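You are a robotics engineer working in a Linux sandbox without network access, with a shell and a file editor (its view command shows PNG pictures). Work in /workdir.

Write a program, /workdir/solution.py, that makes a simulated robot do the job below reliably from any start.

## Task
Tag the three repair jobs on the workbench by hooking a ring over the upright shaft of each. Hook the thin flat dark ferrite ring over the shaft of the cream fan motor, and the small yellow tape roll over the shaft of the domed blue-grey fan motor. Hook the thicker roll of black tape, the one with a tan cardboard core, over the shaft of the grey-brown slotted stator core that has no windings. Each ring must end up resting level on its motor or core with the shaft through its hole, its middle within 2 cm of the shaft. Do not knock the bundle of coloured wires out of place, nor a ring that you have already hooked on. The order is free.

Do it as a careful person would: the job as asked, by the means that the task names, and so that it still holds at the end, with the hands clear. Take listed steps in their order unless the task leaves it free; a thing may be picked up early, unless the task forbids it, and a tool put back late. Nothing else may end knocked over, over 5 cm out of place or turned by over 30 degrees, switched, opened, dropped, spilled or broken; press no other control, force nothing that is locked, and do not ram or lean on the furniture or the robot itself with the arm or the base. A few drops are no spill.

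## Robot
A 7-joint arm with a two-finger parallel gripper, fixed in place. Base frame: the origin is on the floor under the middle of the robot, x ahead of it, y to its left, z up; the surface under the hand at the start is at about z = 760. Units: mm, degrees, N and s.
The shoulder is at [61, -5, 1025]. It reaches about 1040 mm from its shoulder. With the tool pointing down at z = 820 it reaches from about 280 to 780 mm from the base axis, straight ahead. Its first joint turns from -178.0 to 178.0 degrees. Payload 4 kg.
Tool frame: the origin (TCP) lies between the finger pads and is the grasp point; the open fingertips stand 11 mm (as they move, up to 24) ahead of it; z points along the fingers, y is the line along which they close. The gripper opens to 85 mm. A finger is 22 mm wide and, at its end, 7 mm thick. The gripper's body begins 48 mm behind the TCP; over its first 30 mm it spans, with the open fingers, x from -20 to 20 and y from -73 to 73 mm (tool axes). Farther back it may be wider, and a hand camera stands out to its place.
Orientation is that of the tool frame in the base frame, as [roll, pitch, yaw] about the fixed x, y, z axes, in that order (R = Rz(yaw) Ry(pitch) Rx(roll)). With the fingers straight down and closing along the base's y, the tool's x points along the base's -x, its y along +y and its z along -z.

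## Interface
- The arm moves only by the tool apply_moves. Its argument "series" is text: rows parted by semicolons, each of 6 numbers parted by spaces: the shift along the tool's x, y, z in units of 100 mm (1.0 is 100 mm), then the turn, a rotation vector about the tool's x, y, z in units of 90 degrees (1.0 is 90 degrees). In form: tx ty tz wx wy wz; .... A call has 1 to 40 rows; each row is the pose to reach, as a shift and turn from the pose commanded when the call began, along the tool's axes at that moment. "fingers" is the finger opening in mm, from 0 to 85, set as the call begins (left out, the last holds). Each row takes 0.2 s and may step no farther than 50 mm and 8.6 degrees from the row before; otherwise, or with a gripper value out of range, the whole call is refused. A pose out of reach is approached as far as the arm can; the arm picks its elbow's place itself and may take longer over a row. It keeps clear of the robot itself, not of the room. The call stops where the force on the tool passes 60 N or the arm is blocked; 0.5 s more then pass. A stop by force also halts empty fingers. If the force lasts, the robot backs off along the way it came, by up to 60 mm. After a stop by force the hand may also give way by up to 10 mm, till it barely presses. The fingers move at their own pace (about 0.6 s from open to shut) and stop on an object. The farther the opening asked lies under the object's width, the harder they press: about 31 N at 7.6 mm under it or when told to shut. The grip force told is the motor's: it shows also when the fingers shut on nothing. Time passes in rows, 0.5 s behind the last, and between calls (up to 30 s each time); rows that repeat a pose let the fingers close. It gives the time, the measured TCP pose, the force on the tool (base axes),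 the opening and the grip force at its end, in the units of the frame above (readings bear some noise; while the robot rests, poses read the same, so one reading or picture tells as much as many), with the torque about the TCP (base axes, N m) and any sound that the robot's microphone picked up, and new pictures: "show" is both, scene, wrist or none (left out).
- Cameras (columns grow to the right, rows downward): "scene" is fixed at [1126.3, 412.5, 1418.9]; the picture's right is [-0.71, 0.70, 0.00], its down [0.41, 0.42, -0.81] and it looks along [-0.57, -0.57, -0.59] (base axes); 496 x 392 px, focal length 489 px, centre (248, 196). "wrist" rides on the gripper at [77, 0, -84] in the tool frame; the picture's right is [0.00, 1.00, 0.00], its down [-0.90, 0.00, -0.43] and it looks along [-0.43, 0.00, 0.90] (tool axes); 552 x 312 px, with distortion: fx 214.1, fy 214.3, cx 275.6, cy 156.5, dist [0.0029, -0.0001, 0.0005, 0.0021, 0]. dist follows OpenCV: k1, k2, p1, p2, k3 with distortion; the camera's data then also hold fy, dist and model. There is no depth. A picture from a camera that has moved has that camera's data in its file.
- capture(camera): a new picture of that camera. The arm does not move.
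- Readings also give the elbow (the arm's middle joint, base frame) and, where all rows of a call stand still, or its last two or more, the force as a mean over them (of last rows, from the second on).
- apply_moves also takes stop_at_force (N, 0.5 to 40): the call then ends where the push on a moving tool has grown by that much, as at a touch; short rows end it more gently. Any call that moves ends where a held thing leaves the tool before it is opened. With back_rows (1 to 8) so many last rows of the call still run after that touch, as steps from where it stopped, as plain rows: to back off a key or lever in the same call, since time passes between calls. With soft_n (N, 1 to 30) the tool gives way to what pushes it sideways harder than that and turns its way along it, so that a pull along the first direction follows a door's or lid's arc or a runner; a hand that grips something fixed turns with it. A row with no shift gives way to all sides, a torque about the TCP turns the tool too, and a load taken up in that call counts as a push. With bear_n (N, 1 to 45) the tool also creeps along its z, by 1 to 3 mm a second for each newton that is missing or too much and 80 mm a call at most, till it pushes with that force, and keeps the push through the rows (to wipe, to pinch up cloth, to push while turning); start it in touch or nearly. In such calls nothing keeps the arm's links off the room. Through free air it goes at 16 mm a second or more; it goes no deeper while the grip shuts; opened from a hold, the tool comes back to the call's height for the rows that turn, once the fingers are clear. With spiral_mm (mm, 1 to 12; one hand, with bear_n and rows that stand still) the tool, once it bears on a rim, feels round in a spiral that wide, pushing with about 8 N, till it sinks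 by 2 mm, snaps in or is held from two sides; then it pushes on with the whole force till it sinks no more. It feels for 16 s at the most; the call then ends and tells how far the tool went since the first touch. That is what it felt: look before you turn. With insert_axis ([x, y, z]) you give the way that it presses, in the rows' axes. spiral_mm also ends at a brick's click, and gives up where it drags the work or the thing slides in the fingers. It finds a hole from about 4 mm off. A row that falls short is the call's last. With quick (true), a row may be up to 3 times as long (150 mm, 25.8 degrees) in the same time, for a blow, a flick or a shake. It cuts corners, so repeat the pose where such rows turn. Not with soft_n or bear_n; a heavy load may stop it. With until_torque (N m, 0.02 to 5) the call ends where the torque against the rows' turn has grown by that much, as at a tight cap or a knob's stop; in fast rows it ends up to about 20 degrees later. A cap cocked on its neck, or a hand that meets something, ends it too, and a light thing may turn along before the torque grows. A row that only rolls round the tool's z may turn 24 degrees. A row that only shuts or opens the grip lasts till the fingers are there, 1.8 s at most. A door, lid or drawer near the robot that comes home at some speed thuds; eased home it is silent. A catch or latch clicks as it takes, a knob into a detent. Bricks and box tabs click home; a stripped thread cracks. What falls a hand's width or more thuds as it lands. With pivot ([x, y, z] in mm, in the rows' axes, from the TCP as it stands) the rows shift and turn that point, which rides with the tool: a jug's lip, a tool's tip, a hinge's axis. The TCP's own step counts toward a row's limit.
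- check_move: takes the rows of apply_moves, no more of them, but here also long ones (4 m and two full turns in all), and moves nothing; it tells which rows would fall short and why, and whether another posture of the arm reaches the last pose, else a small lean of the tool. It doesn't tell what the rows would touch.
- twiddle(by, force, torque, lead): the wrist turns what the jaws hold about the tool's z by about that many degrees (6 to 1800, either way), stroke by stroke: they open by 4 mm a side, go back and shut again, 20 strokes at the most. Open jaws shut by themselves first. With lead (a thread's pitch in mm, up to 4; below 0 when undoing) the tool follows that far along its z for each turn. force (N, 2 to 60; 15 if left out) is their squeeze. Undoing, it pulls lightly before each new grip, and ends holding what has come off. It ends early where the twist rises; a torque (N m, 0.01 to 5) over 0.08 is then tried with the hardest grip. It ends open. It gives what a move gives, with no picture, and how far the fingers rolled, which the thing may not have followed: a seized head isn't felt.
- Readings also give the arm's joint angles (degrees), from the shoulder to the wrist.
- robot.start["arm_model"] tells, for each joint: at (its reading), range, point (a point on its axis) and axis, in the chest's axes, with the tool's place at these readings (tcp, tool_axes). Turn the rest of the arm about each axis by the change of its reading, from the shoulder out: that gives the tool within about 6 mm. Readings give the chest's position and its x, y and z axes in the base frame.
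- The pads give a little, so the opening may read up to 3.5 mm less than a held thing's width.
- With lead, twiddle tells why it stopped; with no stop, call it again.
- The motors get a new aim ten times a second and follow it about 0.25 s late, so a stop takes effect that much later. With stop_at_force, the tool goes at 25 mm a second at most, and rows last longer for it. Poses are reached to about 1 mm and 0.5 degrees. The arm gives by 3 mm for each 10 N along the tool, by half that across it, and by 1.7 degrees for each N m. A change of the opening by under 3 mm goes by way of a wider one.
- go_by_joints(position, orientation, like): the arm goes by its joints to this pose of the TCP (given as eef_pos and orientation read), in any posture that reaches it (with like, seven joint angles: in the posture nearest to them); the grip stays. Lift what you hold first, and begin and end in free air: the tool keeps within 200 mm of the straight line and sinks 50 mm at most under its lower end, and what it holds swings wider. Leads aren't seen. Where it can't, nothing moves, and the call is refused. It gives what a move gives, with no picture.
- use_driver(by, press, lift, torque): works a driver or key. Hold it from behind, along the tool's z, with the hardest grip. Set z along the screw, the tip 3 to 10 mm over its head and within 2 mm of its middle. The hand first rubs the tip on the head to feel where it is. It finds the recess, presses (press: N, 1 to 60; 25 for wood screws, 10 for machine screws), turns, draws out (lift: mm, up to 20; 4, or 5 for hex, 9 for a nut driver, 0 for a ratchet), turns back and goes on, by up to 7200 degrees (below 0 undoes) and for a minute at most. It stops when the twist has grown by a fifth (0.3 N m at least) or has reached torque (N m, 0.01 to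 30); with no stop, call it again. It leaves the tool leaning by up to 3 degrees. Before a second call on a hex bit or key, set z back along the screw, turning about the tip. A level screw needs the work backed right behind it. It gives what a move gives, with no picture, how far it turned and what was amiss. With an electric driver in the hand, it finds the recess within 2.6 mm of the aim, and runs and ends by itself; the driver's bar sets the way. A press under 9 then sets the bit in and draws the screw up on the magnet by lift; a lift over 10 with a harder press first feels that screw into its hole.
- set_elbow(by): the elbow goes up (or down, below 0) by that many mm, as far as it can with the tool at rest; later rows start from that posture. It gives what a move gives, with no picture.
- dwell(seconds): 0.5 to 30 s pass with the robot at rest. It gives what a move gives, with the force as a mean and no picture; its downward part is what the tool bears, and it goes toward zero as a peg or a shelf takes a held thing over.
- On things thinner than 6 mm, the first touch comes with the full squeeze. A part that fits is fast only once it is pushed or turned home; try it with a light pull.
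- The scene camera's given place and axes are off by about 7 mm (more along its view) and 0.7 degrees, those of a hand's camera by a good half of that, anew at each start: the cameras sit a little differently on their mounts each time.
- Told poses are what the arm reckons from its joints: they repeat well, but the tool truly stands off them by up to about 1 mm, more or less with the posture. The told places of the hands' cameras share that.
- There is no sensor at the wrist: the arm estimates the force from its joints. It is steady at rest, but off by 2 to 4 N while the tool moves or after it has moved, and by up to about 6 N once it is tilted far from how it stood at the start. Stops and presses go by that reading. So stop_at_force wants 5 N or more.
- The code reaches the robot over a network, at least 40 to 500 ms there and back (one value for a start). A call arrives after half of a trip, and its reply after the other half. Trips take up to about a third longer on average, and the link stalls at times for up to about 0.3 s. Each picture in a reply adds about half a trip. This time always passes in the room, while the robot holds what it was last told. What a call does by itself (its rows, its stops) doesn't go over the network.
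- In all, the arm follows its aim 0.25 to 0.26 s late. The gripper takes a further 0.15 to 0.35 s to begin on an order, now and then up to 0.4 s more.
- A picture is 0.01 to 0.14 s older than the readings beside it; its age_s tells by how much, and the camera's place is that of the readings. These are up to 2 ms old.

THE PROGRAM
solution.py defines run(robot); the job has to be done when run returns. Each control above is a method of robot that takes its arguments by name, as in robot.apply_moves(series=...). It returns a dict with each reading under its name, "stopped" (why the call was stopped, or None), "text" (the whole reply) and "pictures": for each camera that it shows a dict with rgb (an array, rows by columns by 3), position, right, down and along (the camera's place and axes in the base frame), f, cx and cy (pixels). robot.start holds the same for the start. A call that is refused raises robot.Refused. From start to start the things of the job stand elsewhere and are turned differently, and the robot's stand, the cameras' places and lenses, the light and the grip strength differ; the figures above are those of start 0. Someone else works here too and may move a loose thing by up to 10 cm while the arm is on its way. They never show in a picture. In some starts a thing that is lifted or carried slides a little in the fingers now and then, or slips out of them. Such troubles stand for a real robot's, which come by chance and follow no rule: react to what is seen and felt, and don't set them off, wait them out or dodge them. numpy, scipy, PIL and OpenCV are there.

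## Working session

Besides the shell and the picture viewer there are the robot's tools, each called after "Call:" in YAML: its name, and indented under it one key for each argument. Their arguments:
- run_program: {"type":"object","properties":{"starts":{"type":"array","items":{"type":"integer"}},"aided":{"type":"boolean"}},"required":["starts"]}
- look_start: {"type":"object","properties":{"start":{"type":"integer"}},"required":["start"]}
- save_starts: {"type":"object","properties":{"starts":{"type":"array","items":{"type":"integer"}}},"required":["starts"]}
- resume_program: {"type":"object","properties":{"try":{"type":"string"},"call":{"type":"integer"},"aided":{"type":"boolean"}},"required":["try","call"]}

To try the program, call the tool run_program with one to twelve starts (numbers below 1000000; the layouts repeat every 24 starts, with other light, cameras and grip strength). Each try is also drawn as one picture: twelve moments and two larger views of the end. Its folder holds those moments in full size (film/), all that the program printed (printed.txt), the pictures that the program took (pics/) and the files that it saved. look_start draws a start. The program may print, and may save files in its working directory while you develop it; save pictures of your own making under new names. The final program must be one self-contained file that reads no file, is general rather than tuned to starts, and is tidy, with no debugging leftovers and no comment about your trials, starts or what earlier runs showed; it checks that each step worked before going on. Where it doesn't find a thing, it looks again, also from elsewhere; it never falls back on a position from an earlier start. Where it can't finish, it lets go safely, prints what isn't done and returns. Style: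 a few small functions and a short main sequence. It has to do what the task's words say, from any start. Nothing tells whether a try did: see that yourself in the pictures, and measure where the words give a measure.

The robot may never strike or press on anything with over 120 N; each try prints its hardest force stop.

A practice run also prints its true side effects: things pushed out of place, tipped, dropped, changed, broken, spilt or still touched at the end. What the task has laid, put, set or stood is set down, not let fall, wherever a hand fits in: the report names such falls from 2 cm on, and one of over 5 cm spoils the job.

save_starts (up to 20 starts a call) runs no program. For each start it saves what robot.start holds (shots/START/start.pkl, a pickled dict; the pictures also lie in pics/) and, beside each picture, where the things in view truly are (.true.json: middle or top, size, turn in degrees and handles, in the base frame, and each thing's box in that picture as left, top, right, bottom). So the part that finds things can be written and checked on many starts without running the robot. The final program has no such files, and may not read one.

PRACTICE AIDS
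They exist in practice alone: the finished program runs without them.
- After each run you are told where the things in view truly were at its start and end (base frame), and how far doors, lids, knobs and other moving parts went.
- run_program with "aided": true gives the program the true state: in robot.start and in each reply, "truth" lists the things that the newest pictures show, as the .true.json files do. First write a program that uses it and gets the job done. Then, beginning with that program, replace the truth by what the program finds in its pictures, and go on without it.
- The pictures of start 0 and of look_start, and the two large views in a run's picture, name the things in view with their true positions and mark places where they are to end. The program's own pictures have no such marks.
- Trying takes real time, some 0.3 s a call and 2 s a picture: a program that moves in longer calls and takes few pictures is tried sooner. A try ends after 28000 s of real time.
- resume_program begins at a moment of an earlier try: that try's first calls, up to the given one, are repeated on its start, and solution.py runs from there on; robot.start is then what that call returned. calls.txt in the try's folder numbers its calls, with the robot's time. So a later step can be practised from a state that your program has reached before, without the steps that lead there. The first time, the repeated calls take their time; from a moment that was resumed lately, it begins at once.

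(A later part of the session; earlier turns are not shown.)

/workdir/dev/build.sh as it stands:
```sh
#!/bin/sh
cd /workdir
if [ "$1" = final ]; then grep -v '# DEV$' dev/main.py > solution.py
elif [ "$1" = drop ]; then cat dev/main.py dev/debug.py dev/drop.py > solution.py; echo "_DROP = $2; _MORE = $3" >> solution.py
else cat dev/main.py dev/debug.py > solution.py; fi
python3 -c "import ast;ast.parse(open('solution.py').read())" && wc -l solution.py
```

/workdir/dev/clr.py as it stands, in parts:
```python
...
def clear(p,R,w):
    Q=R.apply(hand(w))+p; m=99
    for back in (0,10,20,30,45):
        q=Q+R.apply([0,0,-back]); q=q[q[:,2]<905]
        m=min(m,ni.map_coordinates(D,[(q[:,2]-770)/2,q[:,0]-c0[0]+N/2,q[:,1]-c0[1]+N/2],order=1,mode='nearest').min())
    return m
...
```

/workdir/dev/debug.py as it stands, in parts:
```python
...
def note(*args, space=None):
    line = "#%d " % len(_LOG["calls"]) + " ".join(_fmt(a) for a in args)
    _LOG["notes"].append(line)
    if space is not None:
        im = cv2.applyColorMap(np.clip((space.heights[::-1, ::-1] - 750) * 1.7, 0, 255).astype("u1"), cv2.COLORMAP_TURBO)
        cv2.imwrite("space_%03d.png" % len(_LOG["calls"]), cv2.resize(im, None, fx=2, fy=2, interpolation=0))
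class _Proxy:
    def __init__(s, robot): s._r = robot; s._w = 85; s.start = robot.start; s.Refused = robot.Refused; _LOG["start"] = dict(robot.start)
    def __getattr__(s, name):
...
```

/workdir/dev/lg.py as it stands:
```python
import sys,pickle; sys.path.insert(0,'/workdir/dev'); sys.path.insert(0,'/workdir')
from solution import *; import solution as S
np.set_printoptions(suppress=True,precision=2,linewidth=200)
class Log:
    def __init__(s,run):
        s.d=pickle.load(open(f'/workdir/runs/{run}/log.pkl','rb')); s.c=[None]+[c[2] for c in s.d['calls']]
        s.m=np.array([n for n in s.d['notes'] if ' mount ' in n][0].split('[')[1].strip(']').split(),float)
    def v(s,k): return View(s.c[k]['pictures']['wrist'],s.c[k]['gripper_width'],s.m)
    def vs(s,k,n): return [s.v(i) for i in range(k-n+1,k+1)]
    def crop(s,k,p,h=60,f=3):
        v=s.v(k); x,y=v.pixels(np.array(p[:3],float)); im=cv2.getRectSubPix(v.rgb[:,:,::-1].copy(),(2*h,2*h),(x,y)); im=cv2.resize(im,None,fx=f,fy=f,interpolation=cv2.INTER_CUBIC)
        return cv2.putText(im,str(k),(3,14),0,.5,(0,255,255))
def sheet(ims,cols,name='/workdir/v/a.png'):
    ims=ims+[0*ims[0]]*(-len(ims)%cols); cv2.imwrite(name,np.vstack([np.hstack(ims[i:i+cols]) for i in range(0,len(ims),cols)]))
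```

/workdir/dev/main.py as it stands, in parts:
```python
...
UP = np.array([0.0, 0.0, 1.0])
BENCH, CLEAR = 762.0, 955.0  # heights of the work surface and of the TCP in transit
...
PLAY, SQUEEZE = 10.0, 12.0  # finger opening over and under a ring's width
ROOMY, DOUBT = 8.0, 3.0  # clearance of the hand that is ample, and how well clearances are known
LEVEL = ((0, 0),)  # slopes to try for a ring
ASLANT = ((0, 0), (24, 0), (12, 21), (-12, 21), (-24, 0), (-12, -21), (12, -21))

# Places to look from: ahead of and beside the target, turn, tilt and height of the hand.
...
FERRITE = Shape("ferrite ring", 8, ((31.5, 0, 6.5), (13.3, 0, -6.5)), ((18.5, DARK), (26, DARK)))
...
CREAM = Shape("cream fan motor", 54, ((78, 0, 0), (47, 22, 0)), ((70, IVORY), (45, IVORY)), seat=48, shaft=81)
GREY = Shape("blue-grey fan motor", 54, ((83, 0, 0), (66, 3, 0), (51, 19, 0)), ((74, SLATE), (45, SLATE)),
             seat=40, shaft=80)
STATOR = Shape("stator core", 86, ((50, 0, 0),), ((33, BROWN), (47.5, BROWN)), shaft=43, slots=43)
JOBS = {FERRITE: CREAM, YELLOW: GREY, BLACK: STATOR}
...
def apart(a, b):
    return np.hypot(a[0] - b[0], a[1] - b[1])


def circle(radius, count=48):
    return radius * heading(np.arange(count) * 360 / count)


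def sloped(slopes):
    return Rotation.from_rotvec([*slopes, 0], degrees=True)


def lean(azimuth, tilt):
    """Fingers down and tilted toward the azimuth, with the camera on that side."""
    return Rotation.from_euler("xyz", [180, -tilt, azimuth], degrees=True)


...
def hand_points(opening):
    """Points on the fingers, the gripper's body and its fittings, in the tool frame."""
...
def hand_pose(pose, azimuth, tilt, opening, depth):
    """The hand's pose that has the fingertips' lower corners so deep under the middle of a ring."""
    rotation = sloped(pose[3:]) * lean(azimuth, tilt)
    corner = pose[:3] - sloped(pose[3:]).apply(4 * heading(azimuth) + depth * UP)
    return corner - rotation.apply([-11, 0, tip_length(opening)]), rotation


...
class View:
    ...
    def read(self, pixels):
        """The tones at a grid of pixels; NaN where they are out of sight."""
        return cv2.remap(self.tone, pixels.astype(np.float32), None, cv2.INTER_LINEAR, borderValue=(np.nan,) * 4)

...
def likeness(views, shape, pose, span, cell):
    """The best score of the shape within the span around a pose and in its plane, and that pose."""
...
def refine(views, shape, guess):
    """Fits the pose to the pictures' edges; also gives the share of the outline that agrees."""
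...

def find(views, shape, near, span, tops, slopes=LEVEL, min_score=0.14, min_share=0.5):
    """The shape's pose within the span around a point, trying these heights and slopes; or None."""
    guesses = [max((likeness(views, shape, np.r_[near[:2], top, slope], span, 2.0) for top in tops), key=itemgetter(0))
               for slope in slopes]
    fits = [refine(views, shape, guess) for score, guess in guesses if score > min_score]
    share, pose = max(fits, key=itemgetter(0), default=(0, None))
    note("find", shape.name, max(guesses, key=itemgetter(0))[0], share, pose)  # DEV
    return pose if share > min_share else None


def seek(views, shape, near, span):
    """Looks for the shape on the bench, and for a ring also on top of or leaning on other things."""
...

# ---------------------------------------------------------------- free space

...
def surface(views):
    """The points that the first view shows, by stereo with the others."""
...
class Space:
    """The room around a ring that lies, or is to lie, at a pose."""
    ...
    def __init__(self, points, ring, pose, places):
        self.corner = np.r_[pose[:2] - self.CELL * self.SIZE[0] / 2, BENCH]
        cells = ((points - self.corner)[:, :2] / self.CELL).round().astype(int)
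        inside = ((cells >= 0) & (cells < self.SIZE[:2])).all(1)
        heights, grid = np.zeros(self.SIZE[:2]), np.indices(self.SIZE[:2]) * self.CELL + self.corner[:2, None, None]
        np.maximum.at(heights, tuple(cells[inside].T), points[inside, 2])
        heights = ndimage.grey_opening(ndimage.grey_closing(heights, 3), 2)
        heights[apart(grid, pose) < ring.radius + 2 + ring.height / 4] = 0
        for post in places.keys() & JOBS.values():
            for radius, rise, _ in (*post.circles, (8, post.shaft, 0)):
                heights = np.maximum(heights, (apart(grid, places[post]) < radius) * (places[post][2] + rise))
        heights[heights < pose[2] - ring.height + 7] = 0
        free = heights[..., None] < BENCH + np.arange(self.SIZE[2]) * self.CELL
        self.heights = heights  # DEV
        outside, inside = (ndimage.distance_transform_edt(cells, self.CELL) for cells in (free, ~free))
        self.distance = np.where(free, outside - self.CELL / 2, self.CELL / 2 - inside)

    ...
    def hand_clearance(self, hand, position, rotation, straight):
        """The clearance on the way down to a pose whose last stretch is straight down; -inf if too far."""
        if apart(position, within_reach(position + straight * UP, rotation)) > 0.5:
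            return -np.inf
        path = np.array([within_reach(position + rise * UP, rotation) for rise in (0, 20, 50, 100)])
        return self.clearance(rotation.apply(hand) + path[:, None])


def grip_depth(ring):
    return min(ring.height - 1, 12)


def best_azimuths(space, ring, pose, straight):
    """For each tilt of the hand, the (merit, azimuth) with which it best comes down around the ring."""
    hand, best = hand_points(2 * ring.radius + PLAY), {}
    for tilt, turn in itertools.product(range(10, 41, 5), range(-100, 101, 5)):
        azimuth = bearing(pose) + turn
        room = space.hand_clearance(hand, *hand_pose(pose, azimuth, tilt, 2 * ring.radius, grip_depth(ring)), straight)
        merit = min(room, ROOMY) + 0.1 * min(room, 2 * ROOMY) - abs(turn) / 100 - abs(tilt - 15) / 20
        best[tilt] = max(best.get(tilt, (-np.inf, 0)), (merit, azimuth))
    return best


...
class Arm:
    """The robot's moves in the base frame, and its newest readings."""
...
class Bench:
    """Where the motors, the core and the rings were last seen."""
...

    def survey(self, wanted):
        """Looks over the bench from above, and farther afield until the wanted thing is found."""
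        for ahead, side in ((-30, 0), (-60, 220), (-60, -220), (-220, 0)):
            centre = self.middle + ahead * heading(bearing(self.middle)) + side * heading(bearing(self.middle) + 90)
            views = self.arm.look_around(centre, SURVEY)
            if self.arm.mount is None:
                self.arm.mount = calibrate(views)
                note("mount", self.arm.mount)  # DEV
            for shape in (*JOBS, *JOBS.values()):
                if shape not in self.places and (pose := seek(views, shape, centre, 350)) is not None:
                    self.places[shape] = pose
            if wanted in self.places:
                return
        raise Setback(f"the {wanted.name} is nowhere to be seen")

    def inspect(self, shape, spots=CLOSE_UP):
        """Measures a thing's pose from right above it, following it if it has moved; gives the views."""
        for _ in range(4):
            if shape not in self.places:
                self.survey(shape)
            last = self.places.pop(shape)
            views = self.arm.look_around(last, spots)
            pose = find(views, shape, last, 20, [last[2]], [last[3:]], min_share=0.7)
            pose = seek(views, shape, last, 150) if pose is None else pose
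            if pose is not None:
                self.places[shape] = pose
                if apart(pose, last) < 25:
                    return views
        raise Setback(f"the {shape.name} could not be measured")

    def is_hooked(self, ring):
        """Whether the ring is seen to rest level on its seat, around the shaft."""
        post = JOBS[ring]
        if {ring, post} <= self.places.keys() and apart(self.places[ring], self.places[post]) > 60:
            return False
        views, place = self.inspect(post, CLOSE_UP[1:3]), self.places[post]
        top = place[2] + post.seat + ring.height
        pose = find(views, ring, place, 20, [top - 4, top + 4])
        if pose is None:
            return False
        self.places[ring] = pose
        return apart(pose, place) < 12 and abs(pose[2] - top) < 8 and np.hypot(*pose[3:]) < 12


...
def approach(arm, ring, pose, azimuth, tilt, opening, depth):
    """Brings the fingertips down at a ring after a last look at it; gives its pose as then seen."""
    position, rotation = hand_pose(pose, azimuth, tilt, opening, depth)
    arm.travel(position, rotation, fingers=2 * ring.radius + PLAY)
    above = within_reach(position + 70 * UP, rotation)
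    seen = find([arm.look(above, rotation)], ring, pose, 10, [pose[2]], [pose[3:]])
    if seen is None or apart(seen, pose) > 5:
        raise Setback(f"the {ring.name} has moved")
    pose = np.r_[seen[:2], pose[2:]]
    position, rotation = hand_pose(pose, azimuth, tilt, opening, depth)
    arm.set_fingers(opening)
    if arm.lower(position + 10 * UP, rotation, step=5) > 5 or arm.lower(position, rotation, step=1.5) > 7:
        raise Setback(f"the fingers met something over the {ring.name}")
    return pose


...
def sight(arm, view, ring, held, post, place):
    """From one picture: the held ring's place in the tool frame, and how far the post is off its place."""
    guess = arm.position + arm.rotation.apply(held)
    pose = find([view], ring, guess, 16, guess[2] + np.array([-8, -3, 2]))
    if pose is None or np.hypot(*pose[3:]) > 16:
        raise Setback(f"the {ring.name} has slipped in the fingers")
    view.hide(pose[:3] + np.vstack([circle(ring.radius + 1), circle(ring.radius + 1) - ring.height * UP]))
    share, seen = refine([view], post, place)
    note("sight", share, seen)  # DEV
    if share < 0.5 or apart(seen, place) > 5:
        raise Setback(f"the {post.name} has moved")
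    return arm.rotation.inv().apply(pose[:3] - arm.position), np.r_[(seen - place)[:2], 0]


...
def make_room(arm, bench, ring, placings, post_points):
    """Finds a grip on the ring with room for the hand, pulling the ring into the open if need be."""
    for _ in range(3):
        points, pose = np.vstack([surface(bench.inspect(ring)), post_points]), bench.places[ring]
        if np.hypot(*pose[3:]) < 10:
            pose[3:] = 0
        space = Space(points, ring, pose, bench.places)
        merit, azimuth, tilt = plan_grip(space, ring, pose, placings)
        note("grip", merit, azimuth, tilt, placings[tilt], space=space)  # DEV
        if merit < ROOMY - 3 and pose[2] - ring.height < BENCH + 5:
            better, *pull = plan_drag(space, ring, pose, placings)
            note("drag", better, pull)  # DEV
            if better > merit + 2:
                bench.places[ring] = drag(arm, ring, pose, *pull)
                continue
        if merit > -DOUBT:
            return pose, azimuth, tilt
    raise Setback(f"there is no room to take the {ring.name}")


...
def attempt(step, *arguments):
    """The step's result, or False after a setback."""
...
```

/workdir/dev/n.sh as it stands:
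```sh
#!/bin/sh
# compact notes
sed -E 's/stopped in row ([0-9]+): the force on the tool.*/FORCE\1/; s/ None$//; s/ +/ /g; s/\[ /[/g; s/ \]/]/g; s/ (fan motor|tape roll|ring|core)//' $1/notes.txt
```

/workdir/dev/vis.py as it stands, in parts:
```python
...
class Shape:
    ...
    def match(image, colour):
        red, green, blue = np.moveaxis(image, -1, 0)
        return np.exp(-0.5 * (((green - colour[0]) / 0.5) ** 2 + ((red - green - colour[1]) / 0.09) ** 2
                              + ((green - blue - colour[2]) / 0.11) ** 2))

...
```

```bash
cd /workdir; python3 - <<'EOF'
p='dev/main.py'
s=open(p).read()
def rep(a,b):
    global s
    assert s.count(a)==1,(a,s.count(a))
    s=s.replace(a,b)
a=s.index('def find(views'); b=s.index('# ---------------------------------------------------------------- free space')
s=s[:a]+'''def match(views, shape, planes, span, others=()):
    """The (share, pose) of the shape's best likeness in any of these planes, away from other things."""
    guesses = [likeness(views, shape, plane, span, 2.0) for plane in planes]
    score, guess = max((guess for guess in guesses if all(apart(guess[1], other) > 35 for other in others)),
                       key=itemgetter(0), default=(0, None))
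    fit = refine(views, shape, guess) if score > 0.14 else (0, None)  # DEV
    if score > 0.14: note("find", shape.name, score, *fit)  # DEV
    return fit  # DEV
    return refine(views, shape, guess) if score > 0.14 else (0, None)


def find(views, shape, near, span, rises=(0,), others=(), least=0.5):
    """The shape's pose within the span around a pose, or so much higher; None if too little of it agrees."""
    share, pose = match(views, shape, [near + np.r_[rise * UP, 0, 0] for rise in rises], span, others)
    return pose if share > least else None


def find_lying(views, shape, near, span, others):
    """Looks for the shape on the bench, and for a ring also on top of other things."""
    near = np.r_[near[:2], BENCH + shape.height, 0, 0]
    if shape.shaft:
        return find(views, shape, near, span)
    pose = find(views, shape, near, span, (0, 9), others, least=0.7)
    return find(views, shape, near, span, range(0, 130, 9), others, least=0.7) if pose is None else pose


def find_leaning(views, ring, near, span, others):
    """Looks for a ring that leans on something, in stacks of planes of many slopes."""
    fits = []
    for slopes in np.vstack([circle(24, 6), circle(48, 12), circle(66, 12)])[:, :2]:
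        normal = sloped(slopes).apply(UP)
        depth = span * np.hypot(*normal[:2]) + 60 * normal[2]
        planes = [np.r_[np.r_[near[:2], BENCH + 60] + rise * normal, slopes] for rise in np.arange(-depth, depth, 8)]
        fits.append(match(views, ring, planes, span, others))
    share, pose = max(fits, key=itemgetter(0))
    return refine(views, ring, pose)[1] if share > 0.65 else None


'''+s[b:]
rep('''LEVEL = ((0, 0),)  # slopes to try for a ring
ASLANT = ((0, 0), (24, 0), (12, 21), (-12, 21), (-24, 0), (-12, -21), (12, -21))
''','')
rep('''    def survey(self, wanted):''','''    def other_rings(self, shape):
        return [self.places[ring] for ring in JOBS if ring in self.places and ring is not shape and not shape.shaft]

    def survey(self, wanted):''')
rep('''            for shape in (*JOBS, *JOBS.values()):
                if shape not in self.places and (pose := seek(views, shape, centre, 350)) is not None:
                    self.places[shape] = pose
''','''            for shape in [shape for shape in (*JOBS, *JOBS.values()) if shape not in self.places]:
                if (pose := find_lying(views, shape, centre, 350, self.other_rings(shape))) is not None:
                    self.places[shape] = pose
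''')
rep('''            pose = find(views, shape, last, 20, [last[2]], [last[3:]], min_share=0.7)
            pose = seek(views, shape, last, 150) if pose is None else pose
''','''            pose = find(views, shape, last, 20, least=0.7)
            if pose is None:
                pose = find_lying(views, shape, last, 150, self.other_rings(shape))
            if pose is None and shape in JOBS:
                pose = find_leaning(views, shape, last, 110, self.other_rings(shape))
''')
rep('''        top = place[2] + post.seat + ring.height
        pose = find(views, ring, place, 20, [top - 4, top + 4])
''','''        seat = place + np.r_[(post.seat + ring.height) * UP, 0, 0]
        pose = find(views, ring, seat, 20, (-4, 4))
''')
rep('abs(pose[2] - top) < 8','abs(pose[2] - seat[2]) < 8')
rep('ring, pose, 10, [pose[2]], [pose[3:]])','ring, pose, 10)')
rep('''    guess = arm.position + arm.rotation.apply(held)
    pose = find([view], ring, guess, 16, guess[2] + np.array([-8, -3, 2]))
''','''    pose = find([view], ring, np.r_[arm.position + arm.rotation.apply(held), 0, 0], 16, (-8, -3, 2))
''')
open(p,'w').write(s)
EOF
sh dev/build.sh; grep -n "seek\|LEVEL\|ASLANT" dev/main.py
cd dev; cat > t17.py <<'EOF'
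from lg import *
import time
N=[]
S.note=lambda *a,**k:N.append(a)
def go(run,k,shape,near,others):
    L=Log(run); V=L.vs(k,5); t=time.time(); N.clear()
    p=find_lying(V,shape,np.array(near,float),150,others); print(run,k,'lying',p)
    p=find_leaning(V,shape,np.array(near,float),110,others); print('   leaning',p,round(time.time()-t))
    for n in sorted(N,key=lambda n:-n[3])[:5]: print('      %.2f %.2f'%n[2:4],n[4])
if __name__=='__main__':
    go('015_start5',52,FERRITE,(728,231),[(599,233),(859,234)])
    go('015_start9',52,FERRITE,(728,231),[(590,238),(859,236)])
    go('008_start23',75,FERRITE,(640,150),[(859,236)])
EOF
python3 t17.py
```

```text
784 solution.py
015_start5 52 lying None
   leaning [707.35 265.79 791.64 -46.84 -18.71] 23
      0.33 0.83 [707.34 265.8  791.59 -46.77 -18.81]
      0.23 0.81 [707.38 265.8  791.77 -47.07 -18.3 ]
      0.15 0.54 [705.76 267.66 791.62 -56.93 -25.67]
      0.14 0.43 [755.36 165.36 863.75  12.09  20.62]
      0.20 0.43 [707.8  262.07 787.    48.16   0.09]
015_start9 52 lying None
   leaning [711.75 267.91 792.77 -49.89 -24.88] 23
      0.25 0.76 [711.78 267.91 792.68 -49.79 -24.76]
      0.17 0.75 [711.74 267.87 793.07 -50.08 -25.07]
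      0.14 0.39 [755.59 167.74 852.54 -24.02 -41.71]
      0.17 0.35 [711.01 268.08 788.9   57.07  33.03]
      0.16 0.33 [774.43 209.88 838.06 -41.85  24.08]
008_start23 75 lying None
   leaning [633.12 147.61 785.95 -31.58   8.96] 23
      0.34 0.81 [633.18 147.67 786.18 -31.81   8.63]
      0.45 0.81 [632.89 147.38 785.54 -30.2    8.7 ]
      0.39 0.81 [633.22 147.59 785.76 -32.01  10.62]
      0.24 0.69 [633.59 148.6  786.13 -36.25  11.07]
      0.41 0.58 [632.47 147.41 785.12 -12.08  20.74]
```

```bash
cd /workdir; python3 - <<'EOF'
p='dev/main.py'
s=open(p).read()
a='return refine(views, ring, pose)[1] if share > 0.65 else None'
assert a in s
s=s.replace(a,'return pose if share > 0.65 else None')
open(p,'w').write(s)
EOF
sh dev/build.sh; ls runs | grep ^012 | tr '\n' ' '; cd dev; cat > t18.py <<'EOF'
from lg import *
import re,sys
cv2.setNumThreads(1)
N=[]
S.note=lambda *a,**k:N.append(a)
for run in sys.argv[1:]:
    L=Log(run); rings={}; sets=[]
    for n in L.d['notes']:
        m=re.match(r'#(\d+) find (.*?) ([\d.]+) ([\d.]+) \[(.*)\]',n)
        if not m: continue
        k=int(m[1]); p=np.array(m[5].split(),float)
        if ('ring' in m[2] or 'roll' in m[2]) and float(m[4])>.7 and p[2]<895: rings[m[2]]=p
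        if k>8 and all(L.c[i].get('pictures') and L.c[i]['gripper_width']>84 for i in range(k-4,k+1)) and not L.c[k-5].get('pictures') or k in (13,18):
            if not sets or sets[-1][0]!=k: sets.append((k,p,list(rings.values())))
    for k,p,others in sets[:4]:
        V=L.vs(k,5)
        for ring in JOBS:
            N.clear(); find_lying(V,ring,p,150,others); a=max(N,key=lambda n:n[3],default=(0,0,0,0,0))
            N.clear(); find_leaning(V,ring,p,110,others); b=max(N,key=lambda n:n[3],default=(0,0,0,0,0))
            print(run,k,ring.name[:6],'%.2f %.2f'%a[2:4],np.round(a[4]),'| %.2f %.2f'%b[2:4],np.round(b[4]),flush=True)
EOF
R=$(ls ../runs | grep ^012); OMP_NUM_THREADS=1 python3 t18.py $(echo "$R" | sed -n '1p;5p') > /tmp/a.txt & OMP_NUM_THREADS=1 python3 t18.py $(echo "$R" | sed -n '8p;11p') > /tmp/b.txt; wait; cat /tmp/a.txt /tmp/b.txt
```

```text
784 solution.py
012_start11 012_start12 012_start15 012_start17 012_start18 012_start19 012_start20 012_start21 012_start22 012_start28 012_start38 012_start9 012_start11 13 ferrit 0.15 0.57 [ 914. -256.  768.   -0.    0.] | 0.16 0.49 [ 612. -388.  785.  -24.   42.]
012_start11 13 yellow 0.17 0.53 [ 781. -394.  848.   -0.    0.] | 0.16 0.63 [ 781. -395.  853.   12.   21.]
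012_start11 13 black  0.00 0.00 0 | 0.00 0.00 0
012_start11 18 ferrit 0.00 0.00 0 | 0.00 0.00 0
012_start11 18 yellow 0.00 0.00 0 | 0.17 0.62 [633. -74. 764. -33. -58.]
012_start11 18 black  0.00 0.00 0 | 0.00 0.00 0
012_start18 13 ferrit 0.15 0.56 [ 913. -259.  768.    0.   -0.] | 0.20 0.49 [ 612. -390.  786.  -24.   42.]
012_start18 13 yellow 0.21 0.55 [ 780. -397.  845.    0.    0.] | 0.21 0.60 [ 780. -397.  852.  -12.   20.]
012_start18 13 black  0.00 0.00 0 | 0.00 0.00 0
012_start18 18 ferrit 0.15 0.36 [ 610. -148.  846.   -0.   -0.] | 0.15 0.40 [ 602. -150.  825.  -33.   57.]
012_start18 18 yellow 0.00 0.00 0 | 0.16 0.41 [614. -92. 786.  57.  33.]
012_start18 18 black  0.18 0.42 [ 597. -152.  824.    0.   -0.] | 0.18 0.41 [ 597. -151.  827.  -33.   57.]
012_start21 13 ferrit 0.15 0.56 [ 914. -257.  767.    0.    0.] | 0.20 0.46 [ 611. -389.  785.  -24.   42.]
012_start21 13 yellow 0.21 0.52 [ 780. -396.  849.    0.    0.] | 0.20 0.59 [ 781. -397.  854.   12.   21.]
012_start21 13 black  0.00 0.00 0 | 0.00 0.00 0
012_start21 18 ferrit 0.00 0.00 0 | 0.16 0.35 [ 793. -225.  829.  -33.  -57.]
012_start21 18 yellow 0.00 0.00 0 | 0.16 0.39 [616. -90. 787.  57.  33.]
012_start21 18 black  0.15 0.36 [ 645. -163.  838.   -0.   -0.] | 0.15 0.38 [ 644. -162.  830.  -24.   42.]
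012_start21 85 ferrit 0.00 0.00 0 | 0.14 0.32 [ 600. -150.  836.  -57.  -33.]
012_start21 85 yellow 0.00 0.00 0 | 0.14 0.18 [ 666. -172.  777.   66.   -0.]
012_start21 85 black  0.15 0.32 [ 607. -146.  839.    0.    0.] | 0.17 0.34 [ 605. -142.  843.   12.   22.]
012_start38 13 ferrit 0.15 0.53 [ 141. -912.  771.   -0.   -0.] | 0.20 0.44 [  11. -613.  789.   42.   24.]
012_start38 13 yellow 0.22 0.48 [   3. -780.  845.    0.   -0.] | 0.21 0.57 [   3. -781.  851.   24.    0.]
012_start38 13 black  0.00 0.00 0 | 0.00 0.00 0
012_start38 18 ferrit 0.00 0.00 0 | 0.15 0.28 [ 177. -792.  833.  -57.   33.]
012_start38 18 yellow 0.00 0.00 0 | 0.15 0.39 [ 314. -620.  788.   57.  -33.]
012_start38 18 black  0.00 0.00 0 | 0.00 0.00 0
012_start38 31 ferrit 0.16 0.35 [ 189. -588.  824.   -0.    0.] | 0.16 0.45 [ 189. -592.  828.   48.    0.]
012_start38 31 yellow 0.00 0.00 0 | 0.16 0.31 [ 316. -770.  802.  -12.  -21.]
012_start38 31 black  0.22 0.46 [ 183. -579.  804.    0.   -0.] | 0.18 0.40 [ 191. -588.  816.   42.   24.]
```

```bash
cd /workdir; python3 - <<'EOF'
p='dev/main.py'
s=open(p).read()
def rep(a,b,n=1):
    global s
    assert s.count(a)==n,(a,s.count(a))
    s=s.replace(a,b)
rep('share > 0.65','share > SURE')
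rep('least=0.7','least=SURE',3)
rep('''how well clearances are known
''','''how well clearances are known
SURE = 0.7  # share of a thing's outline that has to show before it counts as found
''')
rep('''        room = space.hand_clearance(hand, *hand_pose(pose, azimuth, tilt, 2 * ring.radius, grip_depth(ring)), straight)
        merit = min(room, ROOMY) + 0.1 * min(room, 2 * ROOMY) - abs(turn) / 100 - abs(tilt - 15) / 20
''','''        position, rotation = hand_pose(pose, azimuth, tilt, 2 * ring.radius, grip_depth(ring))
        room = space.hand_clearance(hand, position, rotation, straight)
        _, roll, pitch = np.degrees(np.arcsin(rotation.as_matrix()[2]))
        merit = min(room, ROOMY) + 0.1 * min(room, 2 * ROOMY) - abs(turn) / 100 - abs(pitch + 75) / 20 - abs(roll) / 4
''')
rep('''        heights[heights < pose[2] - ring.height + 7] = 0
''','''        heights[heights < lowest_point(ring, pose) + 7] = 0
''')
rep('''pose[2] - ring.height < BENCH + 5:''','''pose[2] - ring.height < BENCH + 5:''')
rep('''def lean(azimuth, tilt):''','''def lowest_point(ring, pose):
    return pose[2] + sloped(pose[3:]).apply(circle(ring.radius) - ring.height * UP)[:, 2].min()


def lean(azimuth, tilt):''')
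open(p,'w').write(s)
EOF
sh dev/build.sh; cd dev; cat > t19.py <<'EOF'
from lg import *
S.note=lambda *a,**k:None
for run,pose,places in (('015_start5',[707.35,265.79,791.64,-46.84,-18.71],{GREY:[750.4,167.4,815,0,0],STATOR:[588.4,348.6,847,0,0]}),('015_start9',[711.75,267.91,792.77,-49.89,-24.88],{GREY:[751.7,169.7,815,0,0],STATOR:[589.3,350.5,847,0,0]})):
    L=Log(run); V=L.vs(52,5); pose=np.array(pose); places={k:np.array(v,float) for k,v in places.items()}
    sp=Space(surface(V),FERRITE,pose,places); print(lowest_point(FERRITE,pose))
    for t,(m,a) in best_azimuths(sp,FERRITE,pose,15).items():
        p,R=hand_pose(pose,a,t,63,7); print(t,round(m,1),round(a),p,R.as_euler('xyz',degrees=True),sp.hand_clearance(hand_points(73),p,R,15).round(1))
EOF
python3 t19.py
```

```text
791 solution.py
762.2620292675184
10 -19.7 97 [703.6  277.62 797.33] [165.74  38.65  93.43] -13.5
15 -3.8 107 [703.12 276.76 798.99] [175.8   35.28 106.5 ] -0.9
20 -0.5 112 [703.3  275.94 800.67] [-179.51   30.44  112.37] 1.1
25 -0.4 112 [703.68 275.04 802.28] [-179.53   25.44  112.32] 1.1
30 0.0 107 [703.8  273.89 803.78] [176.34  20.32 107.66] 1.9
35 0.2 107 [704.12 272.69 805.19] [176.44  15.33 107.99] 1.7
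40 -0.1 112 [705.1 271.6 806.5] [-179.57   10.44  112.2 ] 1.0
762.2784643077159
10 -20.1 107 [706.51 279.7  797.23] [169.29  44.9  103.72] -14.4
15 -11.6 117 [706.19 278.99 799.  ] [-179.08   40.74  117.58] -8.3
20 -2.3 112 [706.52 278.4  800.75] [175.77  35.61 111.7 ] 0.5
25 2.0 107 [706.62 277.54 802.42] [171.25  30.11 106.9 ] 5.1
30 2.6 102 [706.47 276.44 803.96] [167.17  24.37 103.06] 6.3
35 3.6 97 [706.09 275.13 805.31] [163.38  18.47 100.04] 8.0
40 3.6 97 [706.06 273.81 806.65] [163.79  13.67 101.51] 7.8
```

```bash
cd /workdir; sh dev/build.sh drop FERRITE 3
```

```text
823 solution.py
```

Call:
run_program:
  starts: [5,9]

```text
start 5: the program ran to its end; ended at 178 s after 73 calls; force stops 0; side effects: none; picture: runs/016_start5/film.png
truly, at the start (base frame, mm): ferrite ring middle [755.0, 291.0, 767.0], turned 90.0 degrees; cream fan motor middle [778.0, 3.0, 809.0], turned 90.0 degrees; yellow tape roll middle [860.0, 236.0, 788.0], turned 90.0 degrees; grey fan motor middle [752.0, 169.0, 809.0], turned 90.0 degrees; insulating tape middle [600.0, 234.0, 773.0], turned 98.0 degrees; bare stator core middle [590.0, 350.0, 830.0], turned 90.0 degrees; lead wire bundle middle [798.0, 88.0, 816.0], turned 18.0 degrees; wooden stator holder middle [590.0, 350.0, 788.0], turned 90.0 degrees; grey motor cover middle [603.0, 5.0, 778.0], turned 90.0 degrees; grey motor shaft middle [760.0, 154.0, 870.0], turned to 0.1 degrees (shut 0.0, open 360.0); cardboard sheet middle [661.0, 73.0, 762.0], turned 90.0 degrees; blue screw tray middle [505.0, 535.0, 771.0], turned 90.0 degrees
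truly, at the end (base frame, mm): ferrite ring middle [778.0, 3.0, 869.0], turned -50.0 degrees; cream fan motor middle [778.0, 3.0, 809.0], turned 90.0 degrees; yellow tape roll middle [860.0, 236.0, 788.0], turned 90.0 degrees; grey fan motor middle [752.0, 169.0, 809.0], turned 90.0 degrees; insulating tape middle [600.0, 234.0, 773.0], turned 98.0 degrees; bare stator core middle [590.0, 350.0, 830.0], turned 90.0 degrees; lead wire bundle middle [798.0, 88.0, 816.0], turned 18.0 degrees; cream motor shaft middle [778.0, 3.0, 868.0], turned to -0.0 degrees (shut 0.0, open 360.0); grey motor shaft middle [760.0, 154.0, 870.0], turned to 0.2 degrees (shut 0.0, open 360.0); grey motor cover middle [603.0, 5.0, 778.0], turned 90.0 degrees; white polybag middle [679.0, -150.0, 770.0], its own corners [[739.0, -183.0, 763.0], [724.0, -84.0, 773.0], [610.0, -100.0, 773.0], [637.0, -221.0, 768.0]], 80% lying open; cardboard sheet middle [661.0, 73.0, 762.0], turned 90.0 degrees; trade card middle [863.0, -1.0, 760.0], turned 174.0 degrees; green motor cover middle [575.0, -125.0, 778.0], turned 90.0 degrees; insulating film offcut middle [830.0, 139.0, 760.0], turned 90.0 degrees; taped mixer shell middle [970.0, -1.0, 805.0], turned 90.0 degrees
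truly, parts that move: grey motor shaft turns from 0 (shut) to 360 (open) degrees: 0.1 at the start, 0.1 to 0.2 on the way, 0.2 at the end; cream motor shaft turns from 0 (shut) to 360 (open) degrees: -0 at the start, -0 to -0 on the way, -0 at the end; green long-nose pliers handle turns from 2 (shut) to -22 (open) degrees: -0 at the start, -0 to -0 on the way, -0 at the end; paper press lever turns from 0 (shut) to 31 (open) degrees: -0 at the start, -0 to -0 on the way, -0 at the end; red wire stripper handle turns from 10 (shut) to -14 (open) degrees: 0 at the start, 0 to 0 on the way, 0 at the end; fan stand spindle turns from 0 (shut) to 360 (open) degrees: -0 at the start, -0 to -0 on the way, -0 at the end
Setback: the held thing left the tool

start 9: the program ran to its end; ended at 167 s after 67 calls; force stops 0; side effects: none; picture: runs/016_start9/film.png
truly, at the start (base frame, mm): ferrite ring middle [755.0, 291.0, 767.0], turned 90.0 degrees; cream fan motor middle [778.0, 3.0, 809.0], turned 90.0 degrees; yellow tape roll middle [860.0, 236.0, 788.0], turned 90.0 degrees; grey fan motor middle [752.0, 169.0, 809.0], turned 90.0 degrees; insulating tape middle [590.0, 238.0, 772.0], turned 66.0 degrees; bare stator core middle [590.0, 350.0, 830.0], turned 90.0 degrees; lead wire bundle middle [798.0, 88.0, 816.0], turned 18.0 degrees; green motor cover middle [575.0, -125.0, 778.0], turned 90.0 degrees; white polybag middle [679.0, -150.0, 771.0], its own corners [[738.0, -182.0, 763.0], [724.0, -85.0, 773.0], [611.0, -100.0, 773.0], [637.0, -220.0, 768.0]], 78% lying open; grey motor cover middle [603.0, 5.0, 778.0], turned 90.0 degrees; cotton rag middle [718.0, -468.0, 761.0], its own corners [[834.0, -565.0, 762.0], [809.0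, -351.0, 761.0], [610.0, -372.0, 761.0], [635.0, -588.0, 761.0]], 100% lying open
truly, at the end (base frame, mm): ferrite ring middle [778.0, 3.0, 869.0], turned 9.0 degrees; cream fan motor middle [778.0, 3.0, 809.0], turned 90.0 degrees; yellow tape roll middle [860.0, 236.0, 788.0], turned 90.0 degrees; grey fan motor middle [752.0, 169.0, 809.0], turned 90.0 degrees; insulating tape middle [590.0, 238.0, 773.0], turned 66.0 degrees; bare stator core middle [590.0, 350.0, 830.0], turned 90.0 degrees; lead wire bundle middle [798.0, 88.0, 816.0], turned 18.0 degrees; cream motor shaft middle [778.0, 3.0, 868.0], turned to 0.1 degrees (shut 0.0, open 360.0); grey motor shaft middle [760.0, 154.0, 870.0], turned to 0.2 degrees (shut 0.0, open 360.0); grey motor cover middle [603.0, 5.0, 778.0], turned 90.0 degrees; white polybag middle [679.0, -150.0, 770.0], its own corners [[739.0, -184.0, 763.0], [725.0, -83.0, 773.0], [609.0, -100.0, 773.0], [636.0, -221.0, 770.0]], 81% lying open; cardboard sheet middle [661.0, 73.0, 762.0], turned 90.0 degrees; trade card middle [863.0, -1.0, 760.0], turned 174.0 degrees; green motor cover middle [575.0, -125.0, 778.0], turned 90.0 degrees; insulating film offcut middle [830.0, 139.0, 760.0], turned 90.0 degrees; taped mixer shell middle [970.0, -1.0, 805.0], turned 90.0 degrees
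truly, parts that move: grey motor shaft turns from 0 (shut) to 360 (open) degrees: 0.1 at the start, 0.1 to 0.2 on the way, 0.2 at the end; cream motor shaft turns from 0 (shut) to 360 (open) degrees: -0 at the start, -0 to 0.1 on the way, 0.1 at the end; green long-nose pliers handle turns from 2 (shut) to -22 (open) degrees: -0 at the start, -0 to -0 on the way, -0 at the end; paper press lever turns from 0 (shut) to 31 (open) degrees: -0 at the start, -0 to -0 on the way, -0 at the end; red wire stripper handle turns from 10 (shut) to -14 (open) degrees: 0 at the start, 0 to 0 on the way, 0 at the end
Setback: the held thing left the tool
```

```bash
cd /workdir; cp dev/main.py dev/main_v14.py; for s in 5 9; do echo == $s; sh dev/n.sh runs/016_start$s | sed -n '/DROP/,$p' | grep -v placings | cut -c1-150; done
```

```text
== 5
#41 DROP at [729.6 232.5 945.3]
#42 at [729.6 232.6 945.3] [-179.9 -9.9 62.3] F [-0.8 0.3 -1.3] w 73.2 0.
#47 find cream 0.42 0.8 [776.56 2.16 814.23 -0.01 0.02]
#47 beside 0. 0.
#52 find ferrite 0.71 0.98 [703.13 315.73 770.41 -0.21 0.02]
#57 find ferrite 0.67 0.95 [703.09 315.7 770.87 -0.33 0.17]
#57 grip 4.4 21.15 15. [9.6 0.17 15.]
#57 drag 6.02 [56.15 20. 35.]
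#58 at [706.3 317.4 955.2] [-179.8 -15.2 21.1] F [-0.2 0. -0.8] w 73.2 0.1
#59 find ferrite 0.62 0.98 [703.33 316.51 771.7 0.15 -0.21]
#61 at [704.8 317.2 787.1] [179.9 -14.8 21.2] F [-0.7 0.4 -0.2] w 73.2 0.1
#62 at [706.6 317.3 780.3] [179.9 -14.8 21.2] F [-3.2 -0.1 3.3] w 73.2 0.7
#64 at [706.5 316.6 783.6] [179.9 -15. 21.2] F [-2.2 -0.6 2.4] w 62.8 36.2
#67 find ferrite 0.49 0.97 [776.3 2.11 914.99 -0.34 0.35]
#67 sight 0.89 [776.51 2.51 812.96 -0.01 0.02]
#69 at [779.4 3. 885.] [-179.9 -15. 0.4] F [-0.7 1.5 -0.5] w 62.8 35.8 FORCE22
#69 left 1.95 [0. 0. 0.]
#70 at [779.4 3. 885.] [-179.9 -15. 0.4] F [-0.5 1.2 -0.7] w 73.2 0.1
#73 find cream 0.3 0.65 [776.44 2.21 814.31 -0.01 0.02]
#73 find cream 0.28 0.65 [776.45 2.18 814.32 -0. 0.]
#73 find ferrite 0.65 0.85 [776.6 2.26 871.53 -0.53 -0.66]
#73 cpu 43. 236.01 28.66
== 9
#40 DROP at [716.2 301.3 946.9]
#41 at [715.4 300.8 946.5] [-179.9 -9.9 73.9] F [1.1 0. 1.3] w 72.7 0.
#46 find cream 0.42 0.78 [778.39 3.71 815.07 -0. 0.]
#46 beside 0. 0.
#51 find ferrite 0.64 0.91 [714.55 295.8 771.15 -0.04 0.1]
#51 grip 8.2 79.32 10. [9.35 0.3 10.]
#52 at [710.4 298.9 955.4] [-179.9 -9.9 79.2] F [0.9 0.2 0.] w 72.7 0.
#53 find ferrite 0.68 0.93 [714.57 296.53 771.48 0.23 0.12]
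#55 at [715.5 300.3 786.7] [-179.9 -9.9 79.1] F [0.6 0. 2.3] w 72.7 0.1
#56 at [715.9 300.9 780.1] [179.9 -9.9 79.6] F [1.1 -0.4 5.7] w 73.2 0.3
#58 at [715.6 301.1 783.2] [179.9 -10.3 79.6] F [1.3 1. 3.8] w 62.4 43.4
#61 find ferrite 0.47 0.93 [777.8 3.59 915.55 -0.08 1.02]
#61 sight 0.81 [778.41 3.83 814.46 -0. 0.]
#63 at [782.6 3.7 884.6] [-179.8 -10.3 0.2] F [1.2 -0.8 1.9] w 62.4 44. FORCE22
#63 left 0.77 [0. 0. 0.]
#64 at [782.6 3.7 884.6] [-179.8 -10.3 0.2] F [0.8 -0.7 1.4] w 73.2 0.
#67 find cream 0.3 0.66 [778.28 4.03 814.95 -0. 0.]
#67 find cream 0.3 0.66 [778.27 4.05 814.97 0. 0.]
#67 find ferrite 0.63 0.73 [778.55 3.83 871.23 0.15 -0.41]
#67 cpu 38. 217.47 27.54
```

```bash
cd /workdir; python3 - <<'EOF'
p='dev/debug.py'
s=open(p).read()
a='s.start = robot.start; s.Refused'
assert a in s
s=s.replace(a,'s.start = robot.start if "scene" in (robot.start.get("pictures") or {}) else {**robot.start, **robot.capture(camera="scene")}; s.Refused')
open(p,'w').write(s)
EOF
cat > dev/lean.py <<'EOF'

def _run(robot):
    arm = Arm(robot); bench = Bench(arm); bench.middle = np.array([700., 170, 815]); at = arm.position
    bench.survey(CREAM); bench.places[FERRITE] = np.r_[at, 0, 0]
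    for k in range(3):
        attempt(hook, arm, bench, FERRITE)
        if attempt(bench.is_hooked, FERRITE): break
EOF
cat dev/main.py dev/debug.py dev/lean.py > solution.py; sed -n 40,44p runs/015_start5/calls.txt | cut -c1-120
```

```text
40 103.5 s apply_moves
41 105.4 s apply_moves
42 107.4 s apply_moves
43 110.6 s apply_moves
44 112.0 s apply_moves
```

Call:
resume_program:
  try: "015_start5"
  call: 42

```text
start 5: the program ran to its end; ended at 231 s after 44 calls; force stops 0; side effects: none; picture: runs/017_start5/film.png
truly, at the start (base frame, mm): ferrite ring middle [755.0, 291.0, 767.0], turned 90.0 degrees; cream fan motor middle [778.0, 3.0, 809.0], turned 90.0 degrees; yellow tape roll middle [860.0, 236.0, 788.0], turned 90.0 degrees; grey fan motor middle [752.0, 169.0, 809.0], turned 90.0 degrees; insulating tape middle [600.0, 234.0, 773.0], turned 98.0 degrees; bare stator core middle [590.0, 350.0, 830.0], turned 90.0 degrees; lead wire bundle middle [798.0, 88.0, 816.0], turned 18.0 degrees; wooden stator holder middle [590.0, 350.0, 788.0], turned 90.0 degrees; grey motor cover middle [603.0, 5.0, 778.0], turned 90.0 degrees; grey motor shaft middle [760.0, 154.0, 870.0], turned to 0.1 degrees (shut 0.0, open 360.0); cardboard sheet middle [661.0, 73.0, 762.0], turned 90.0 degrees; blue screw tray middle [505.0, 535.0, 771.0], turned 90.0 degrees
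truly, at the end (base frame, mm): ferrite ring middle [778.0, 3.0, 869.0], turned -39.0 degrees; cream fan motor middle [778.0, 3.0, 809.0], turned 90.0 degrees; yellow tape roll middle [860.0, 236.0, 788.0], turned 90.0 degrees; grey fan motor middle [752.0, 169.0, 809.0], turned 90.0 degrees; insulating tape middle [600.0, 234.0, 773.0], turned 98.0 degrees; bare stator core middle [590.0, 350.0, 830.0], turned 90.0 degrees; lead wire bundle middle [798.0, 88.0, 816.0], turned 18.0 degrees; cream motor shaft middle [778.0, 3.0, 868.0], turned to 0.1 degrees (shut 0.0, open 360.0); grey motor shaft middle [760.0, 154.0, 870.0], turned to 0.1 degrees (shut 0.0, open 360.0); grey motor cover middle [603.0, 5.0, 778.0], turned 90.0 degrees; white polybag middle [679.0, -150.0, 770.0], its own corners [[739.0, -183.0, 763.0], [724.0, -83.0, 773.0], [609.0, -100.0, 773.0], [637.0, -221.0, 769.0]], 81% lying open; cardboard sheet middle [661.0, 73.0, 762.0], turned 90.0 degrees; trade card middle [863.0, -1.0, 760.0], turned 174.0 degrees; green motor cover middle [575.0, -125.0, 778.0], turned 90.0 degrees; insulating film offcut middle [830.0, 139.0, 760.0], turned 90.0 degrees; taped mixer shell middle [970.0, -1.0, 805.0], turned 90.0 degrees
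truly, parts that move: grey motor shaft turns from 0 (shut) to 360 (open) degrees: 0.1 at the start, 0.1 to 0.1 on the way, 0.1 at the end; cream motor shaft turns from 0 (shut) to 360 (open) degrees: -0 at the start, -0 to 0.1 on the way, 0.1 at the end; green long-nose pliers handle turns from 2 (shut) to -22 (open) degrees: -0 at the start, -0 to -0 on the way, -0 at the end; paper press lever turns from 0 (shut) to 31 (open) degrees: -0 at the start, -0 to -0 on the way, -0 at the end; red wire stripper handle turns from 10 (shut) to -14 (open) degrees: 0 at the start, 0 to 0 on the way, 0 at the end
```

Call:
resume_program:
  try: "015_start9"
  call: 42

```text
start 9: the program ran to its end; ended at 233 s after 39 calls; force stops 0; side effects: none; picture: runs/018_start9/film.png
truly, at the start (base frame, mm): ferrite ring middle [755.0, 291.0, 767.0], turned 90.0 degrees; cream fan motor middle [778.0, 3.0, 809.0], turned 90.0 degrees; yellow tape roll middle [860.0, 236.0, 788.0], turned 90.0 degrees; grey fan motor middle [752.0, 169.0, 809.0], turned 90.0 degrees; insulating tape middle [590.0, 238.0, 772.0], turned 66.0 degrees; bare stator core middle [590.0, 350.0, 830.0], turned 90.0 degrees; lead wire bundle middle [798.0, 88.0, 816.0], turned 18.0 degrees; green motor cover middle [575.0, -125.0, 778.0], turned 90.0 degrees; white polybag middle [679.0, -150.0, 771.0], its own corners [[738.0, -182.0, 763.0], [724.0, -85.0, 773.0], [611.0, -100.0, 773.0], [637.0, -220.0, 768.0]], 78% lying open; grey motor cover middle [603.0, 5.0, 778.0], turned 90.0 degrees; cotton rag middle [718.0, -468.0, 761.0], its own corners [[834.0, -565.0, 762.0], [809.0, -351.0, 761.0], [610.0, -372.0, 761.0], [635.0, -588.0, 761.0]], 100% lying open
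truly, at the end (base frame, mm): ferrite ring middle [778.0, 3.0, 869.0], turned -31.0 degrees; cream fan motor middle [778.0, 3.0, 809.0], turned 90.0 degrees; yellow tape roll middle [860.0, 236.0, 788.0], turned 90.0 degrees; grey fan motor middle [752.0, 169.0, 809.0], turned 90.0 degrees; insulating tape middle [590.0, 238.0, 773.0], turned 66.0 degrees; bare stator core middle [590.0, 350.0, 830.0], turned 90.0 degrees; lead wire bundle middle [799.0, 88.0, 816.0], turned 19.0 degrees; cream motor shaft middle [778.0, 3.0, 868.0], turned to 0.4 degrees (shut 0.0, open 360.0); grey motor shaft middle [760.0, 154.0, 870.0], turned to 0.2 degrees (shut 0.0, open 360.0); grey motor cover middle [603.0, 5.0, 778.0], turned 90.0 degrees; white polybag middle [679.0, -150.0, 770.0], its own corners [[739.0, -183.0, 763.0], [724.0, -84.0, 773.0], [610.0, -100.0, 773.0], [637.0, -221.0, 768.0]], 80% lying open; cardboard sheet middle [661.0, 73.0, 762.0], turned 90.0 degrees; trade card middle [863.0, -1.0, 760.0], turned 174.0 degrees; green motor cover middle [575.0, -125.0, 778.0], turned 90.0 degrees; insulating film offcut middle [830.0, 139.0, 760.0], turned 90.0 degrees; taped mixer shell middle [970.0, -1.0, 805.0], turned 90.0 degrees
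truly, parts that move: grey motor shaft turns from 0 (shut) to 360 (open) degrees: 0.1 at the start, 0.1 to 0.2 on the way, 0.2 at the end; cream motor shaft turns from 0 (shut) to 360 (open) degrees: -0 at the start, -0 to 0.4 on the way, 0.4 at the end; green long-nose pliers handle turns from 2 (shut) to -22 (open) degrees: -0 at the start, -0 to -0 on the way, -0 at the end; paper press lever turns from 0 (shut) to 31 (open) degrees: -0 at the start, -0 to -0 on the way, -0 at the end; red wire stripper handle turns from 10 (shut) to -14 (open) degrees: 0 at the start, 0 to 0 on the way, 0 at the end
```

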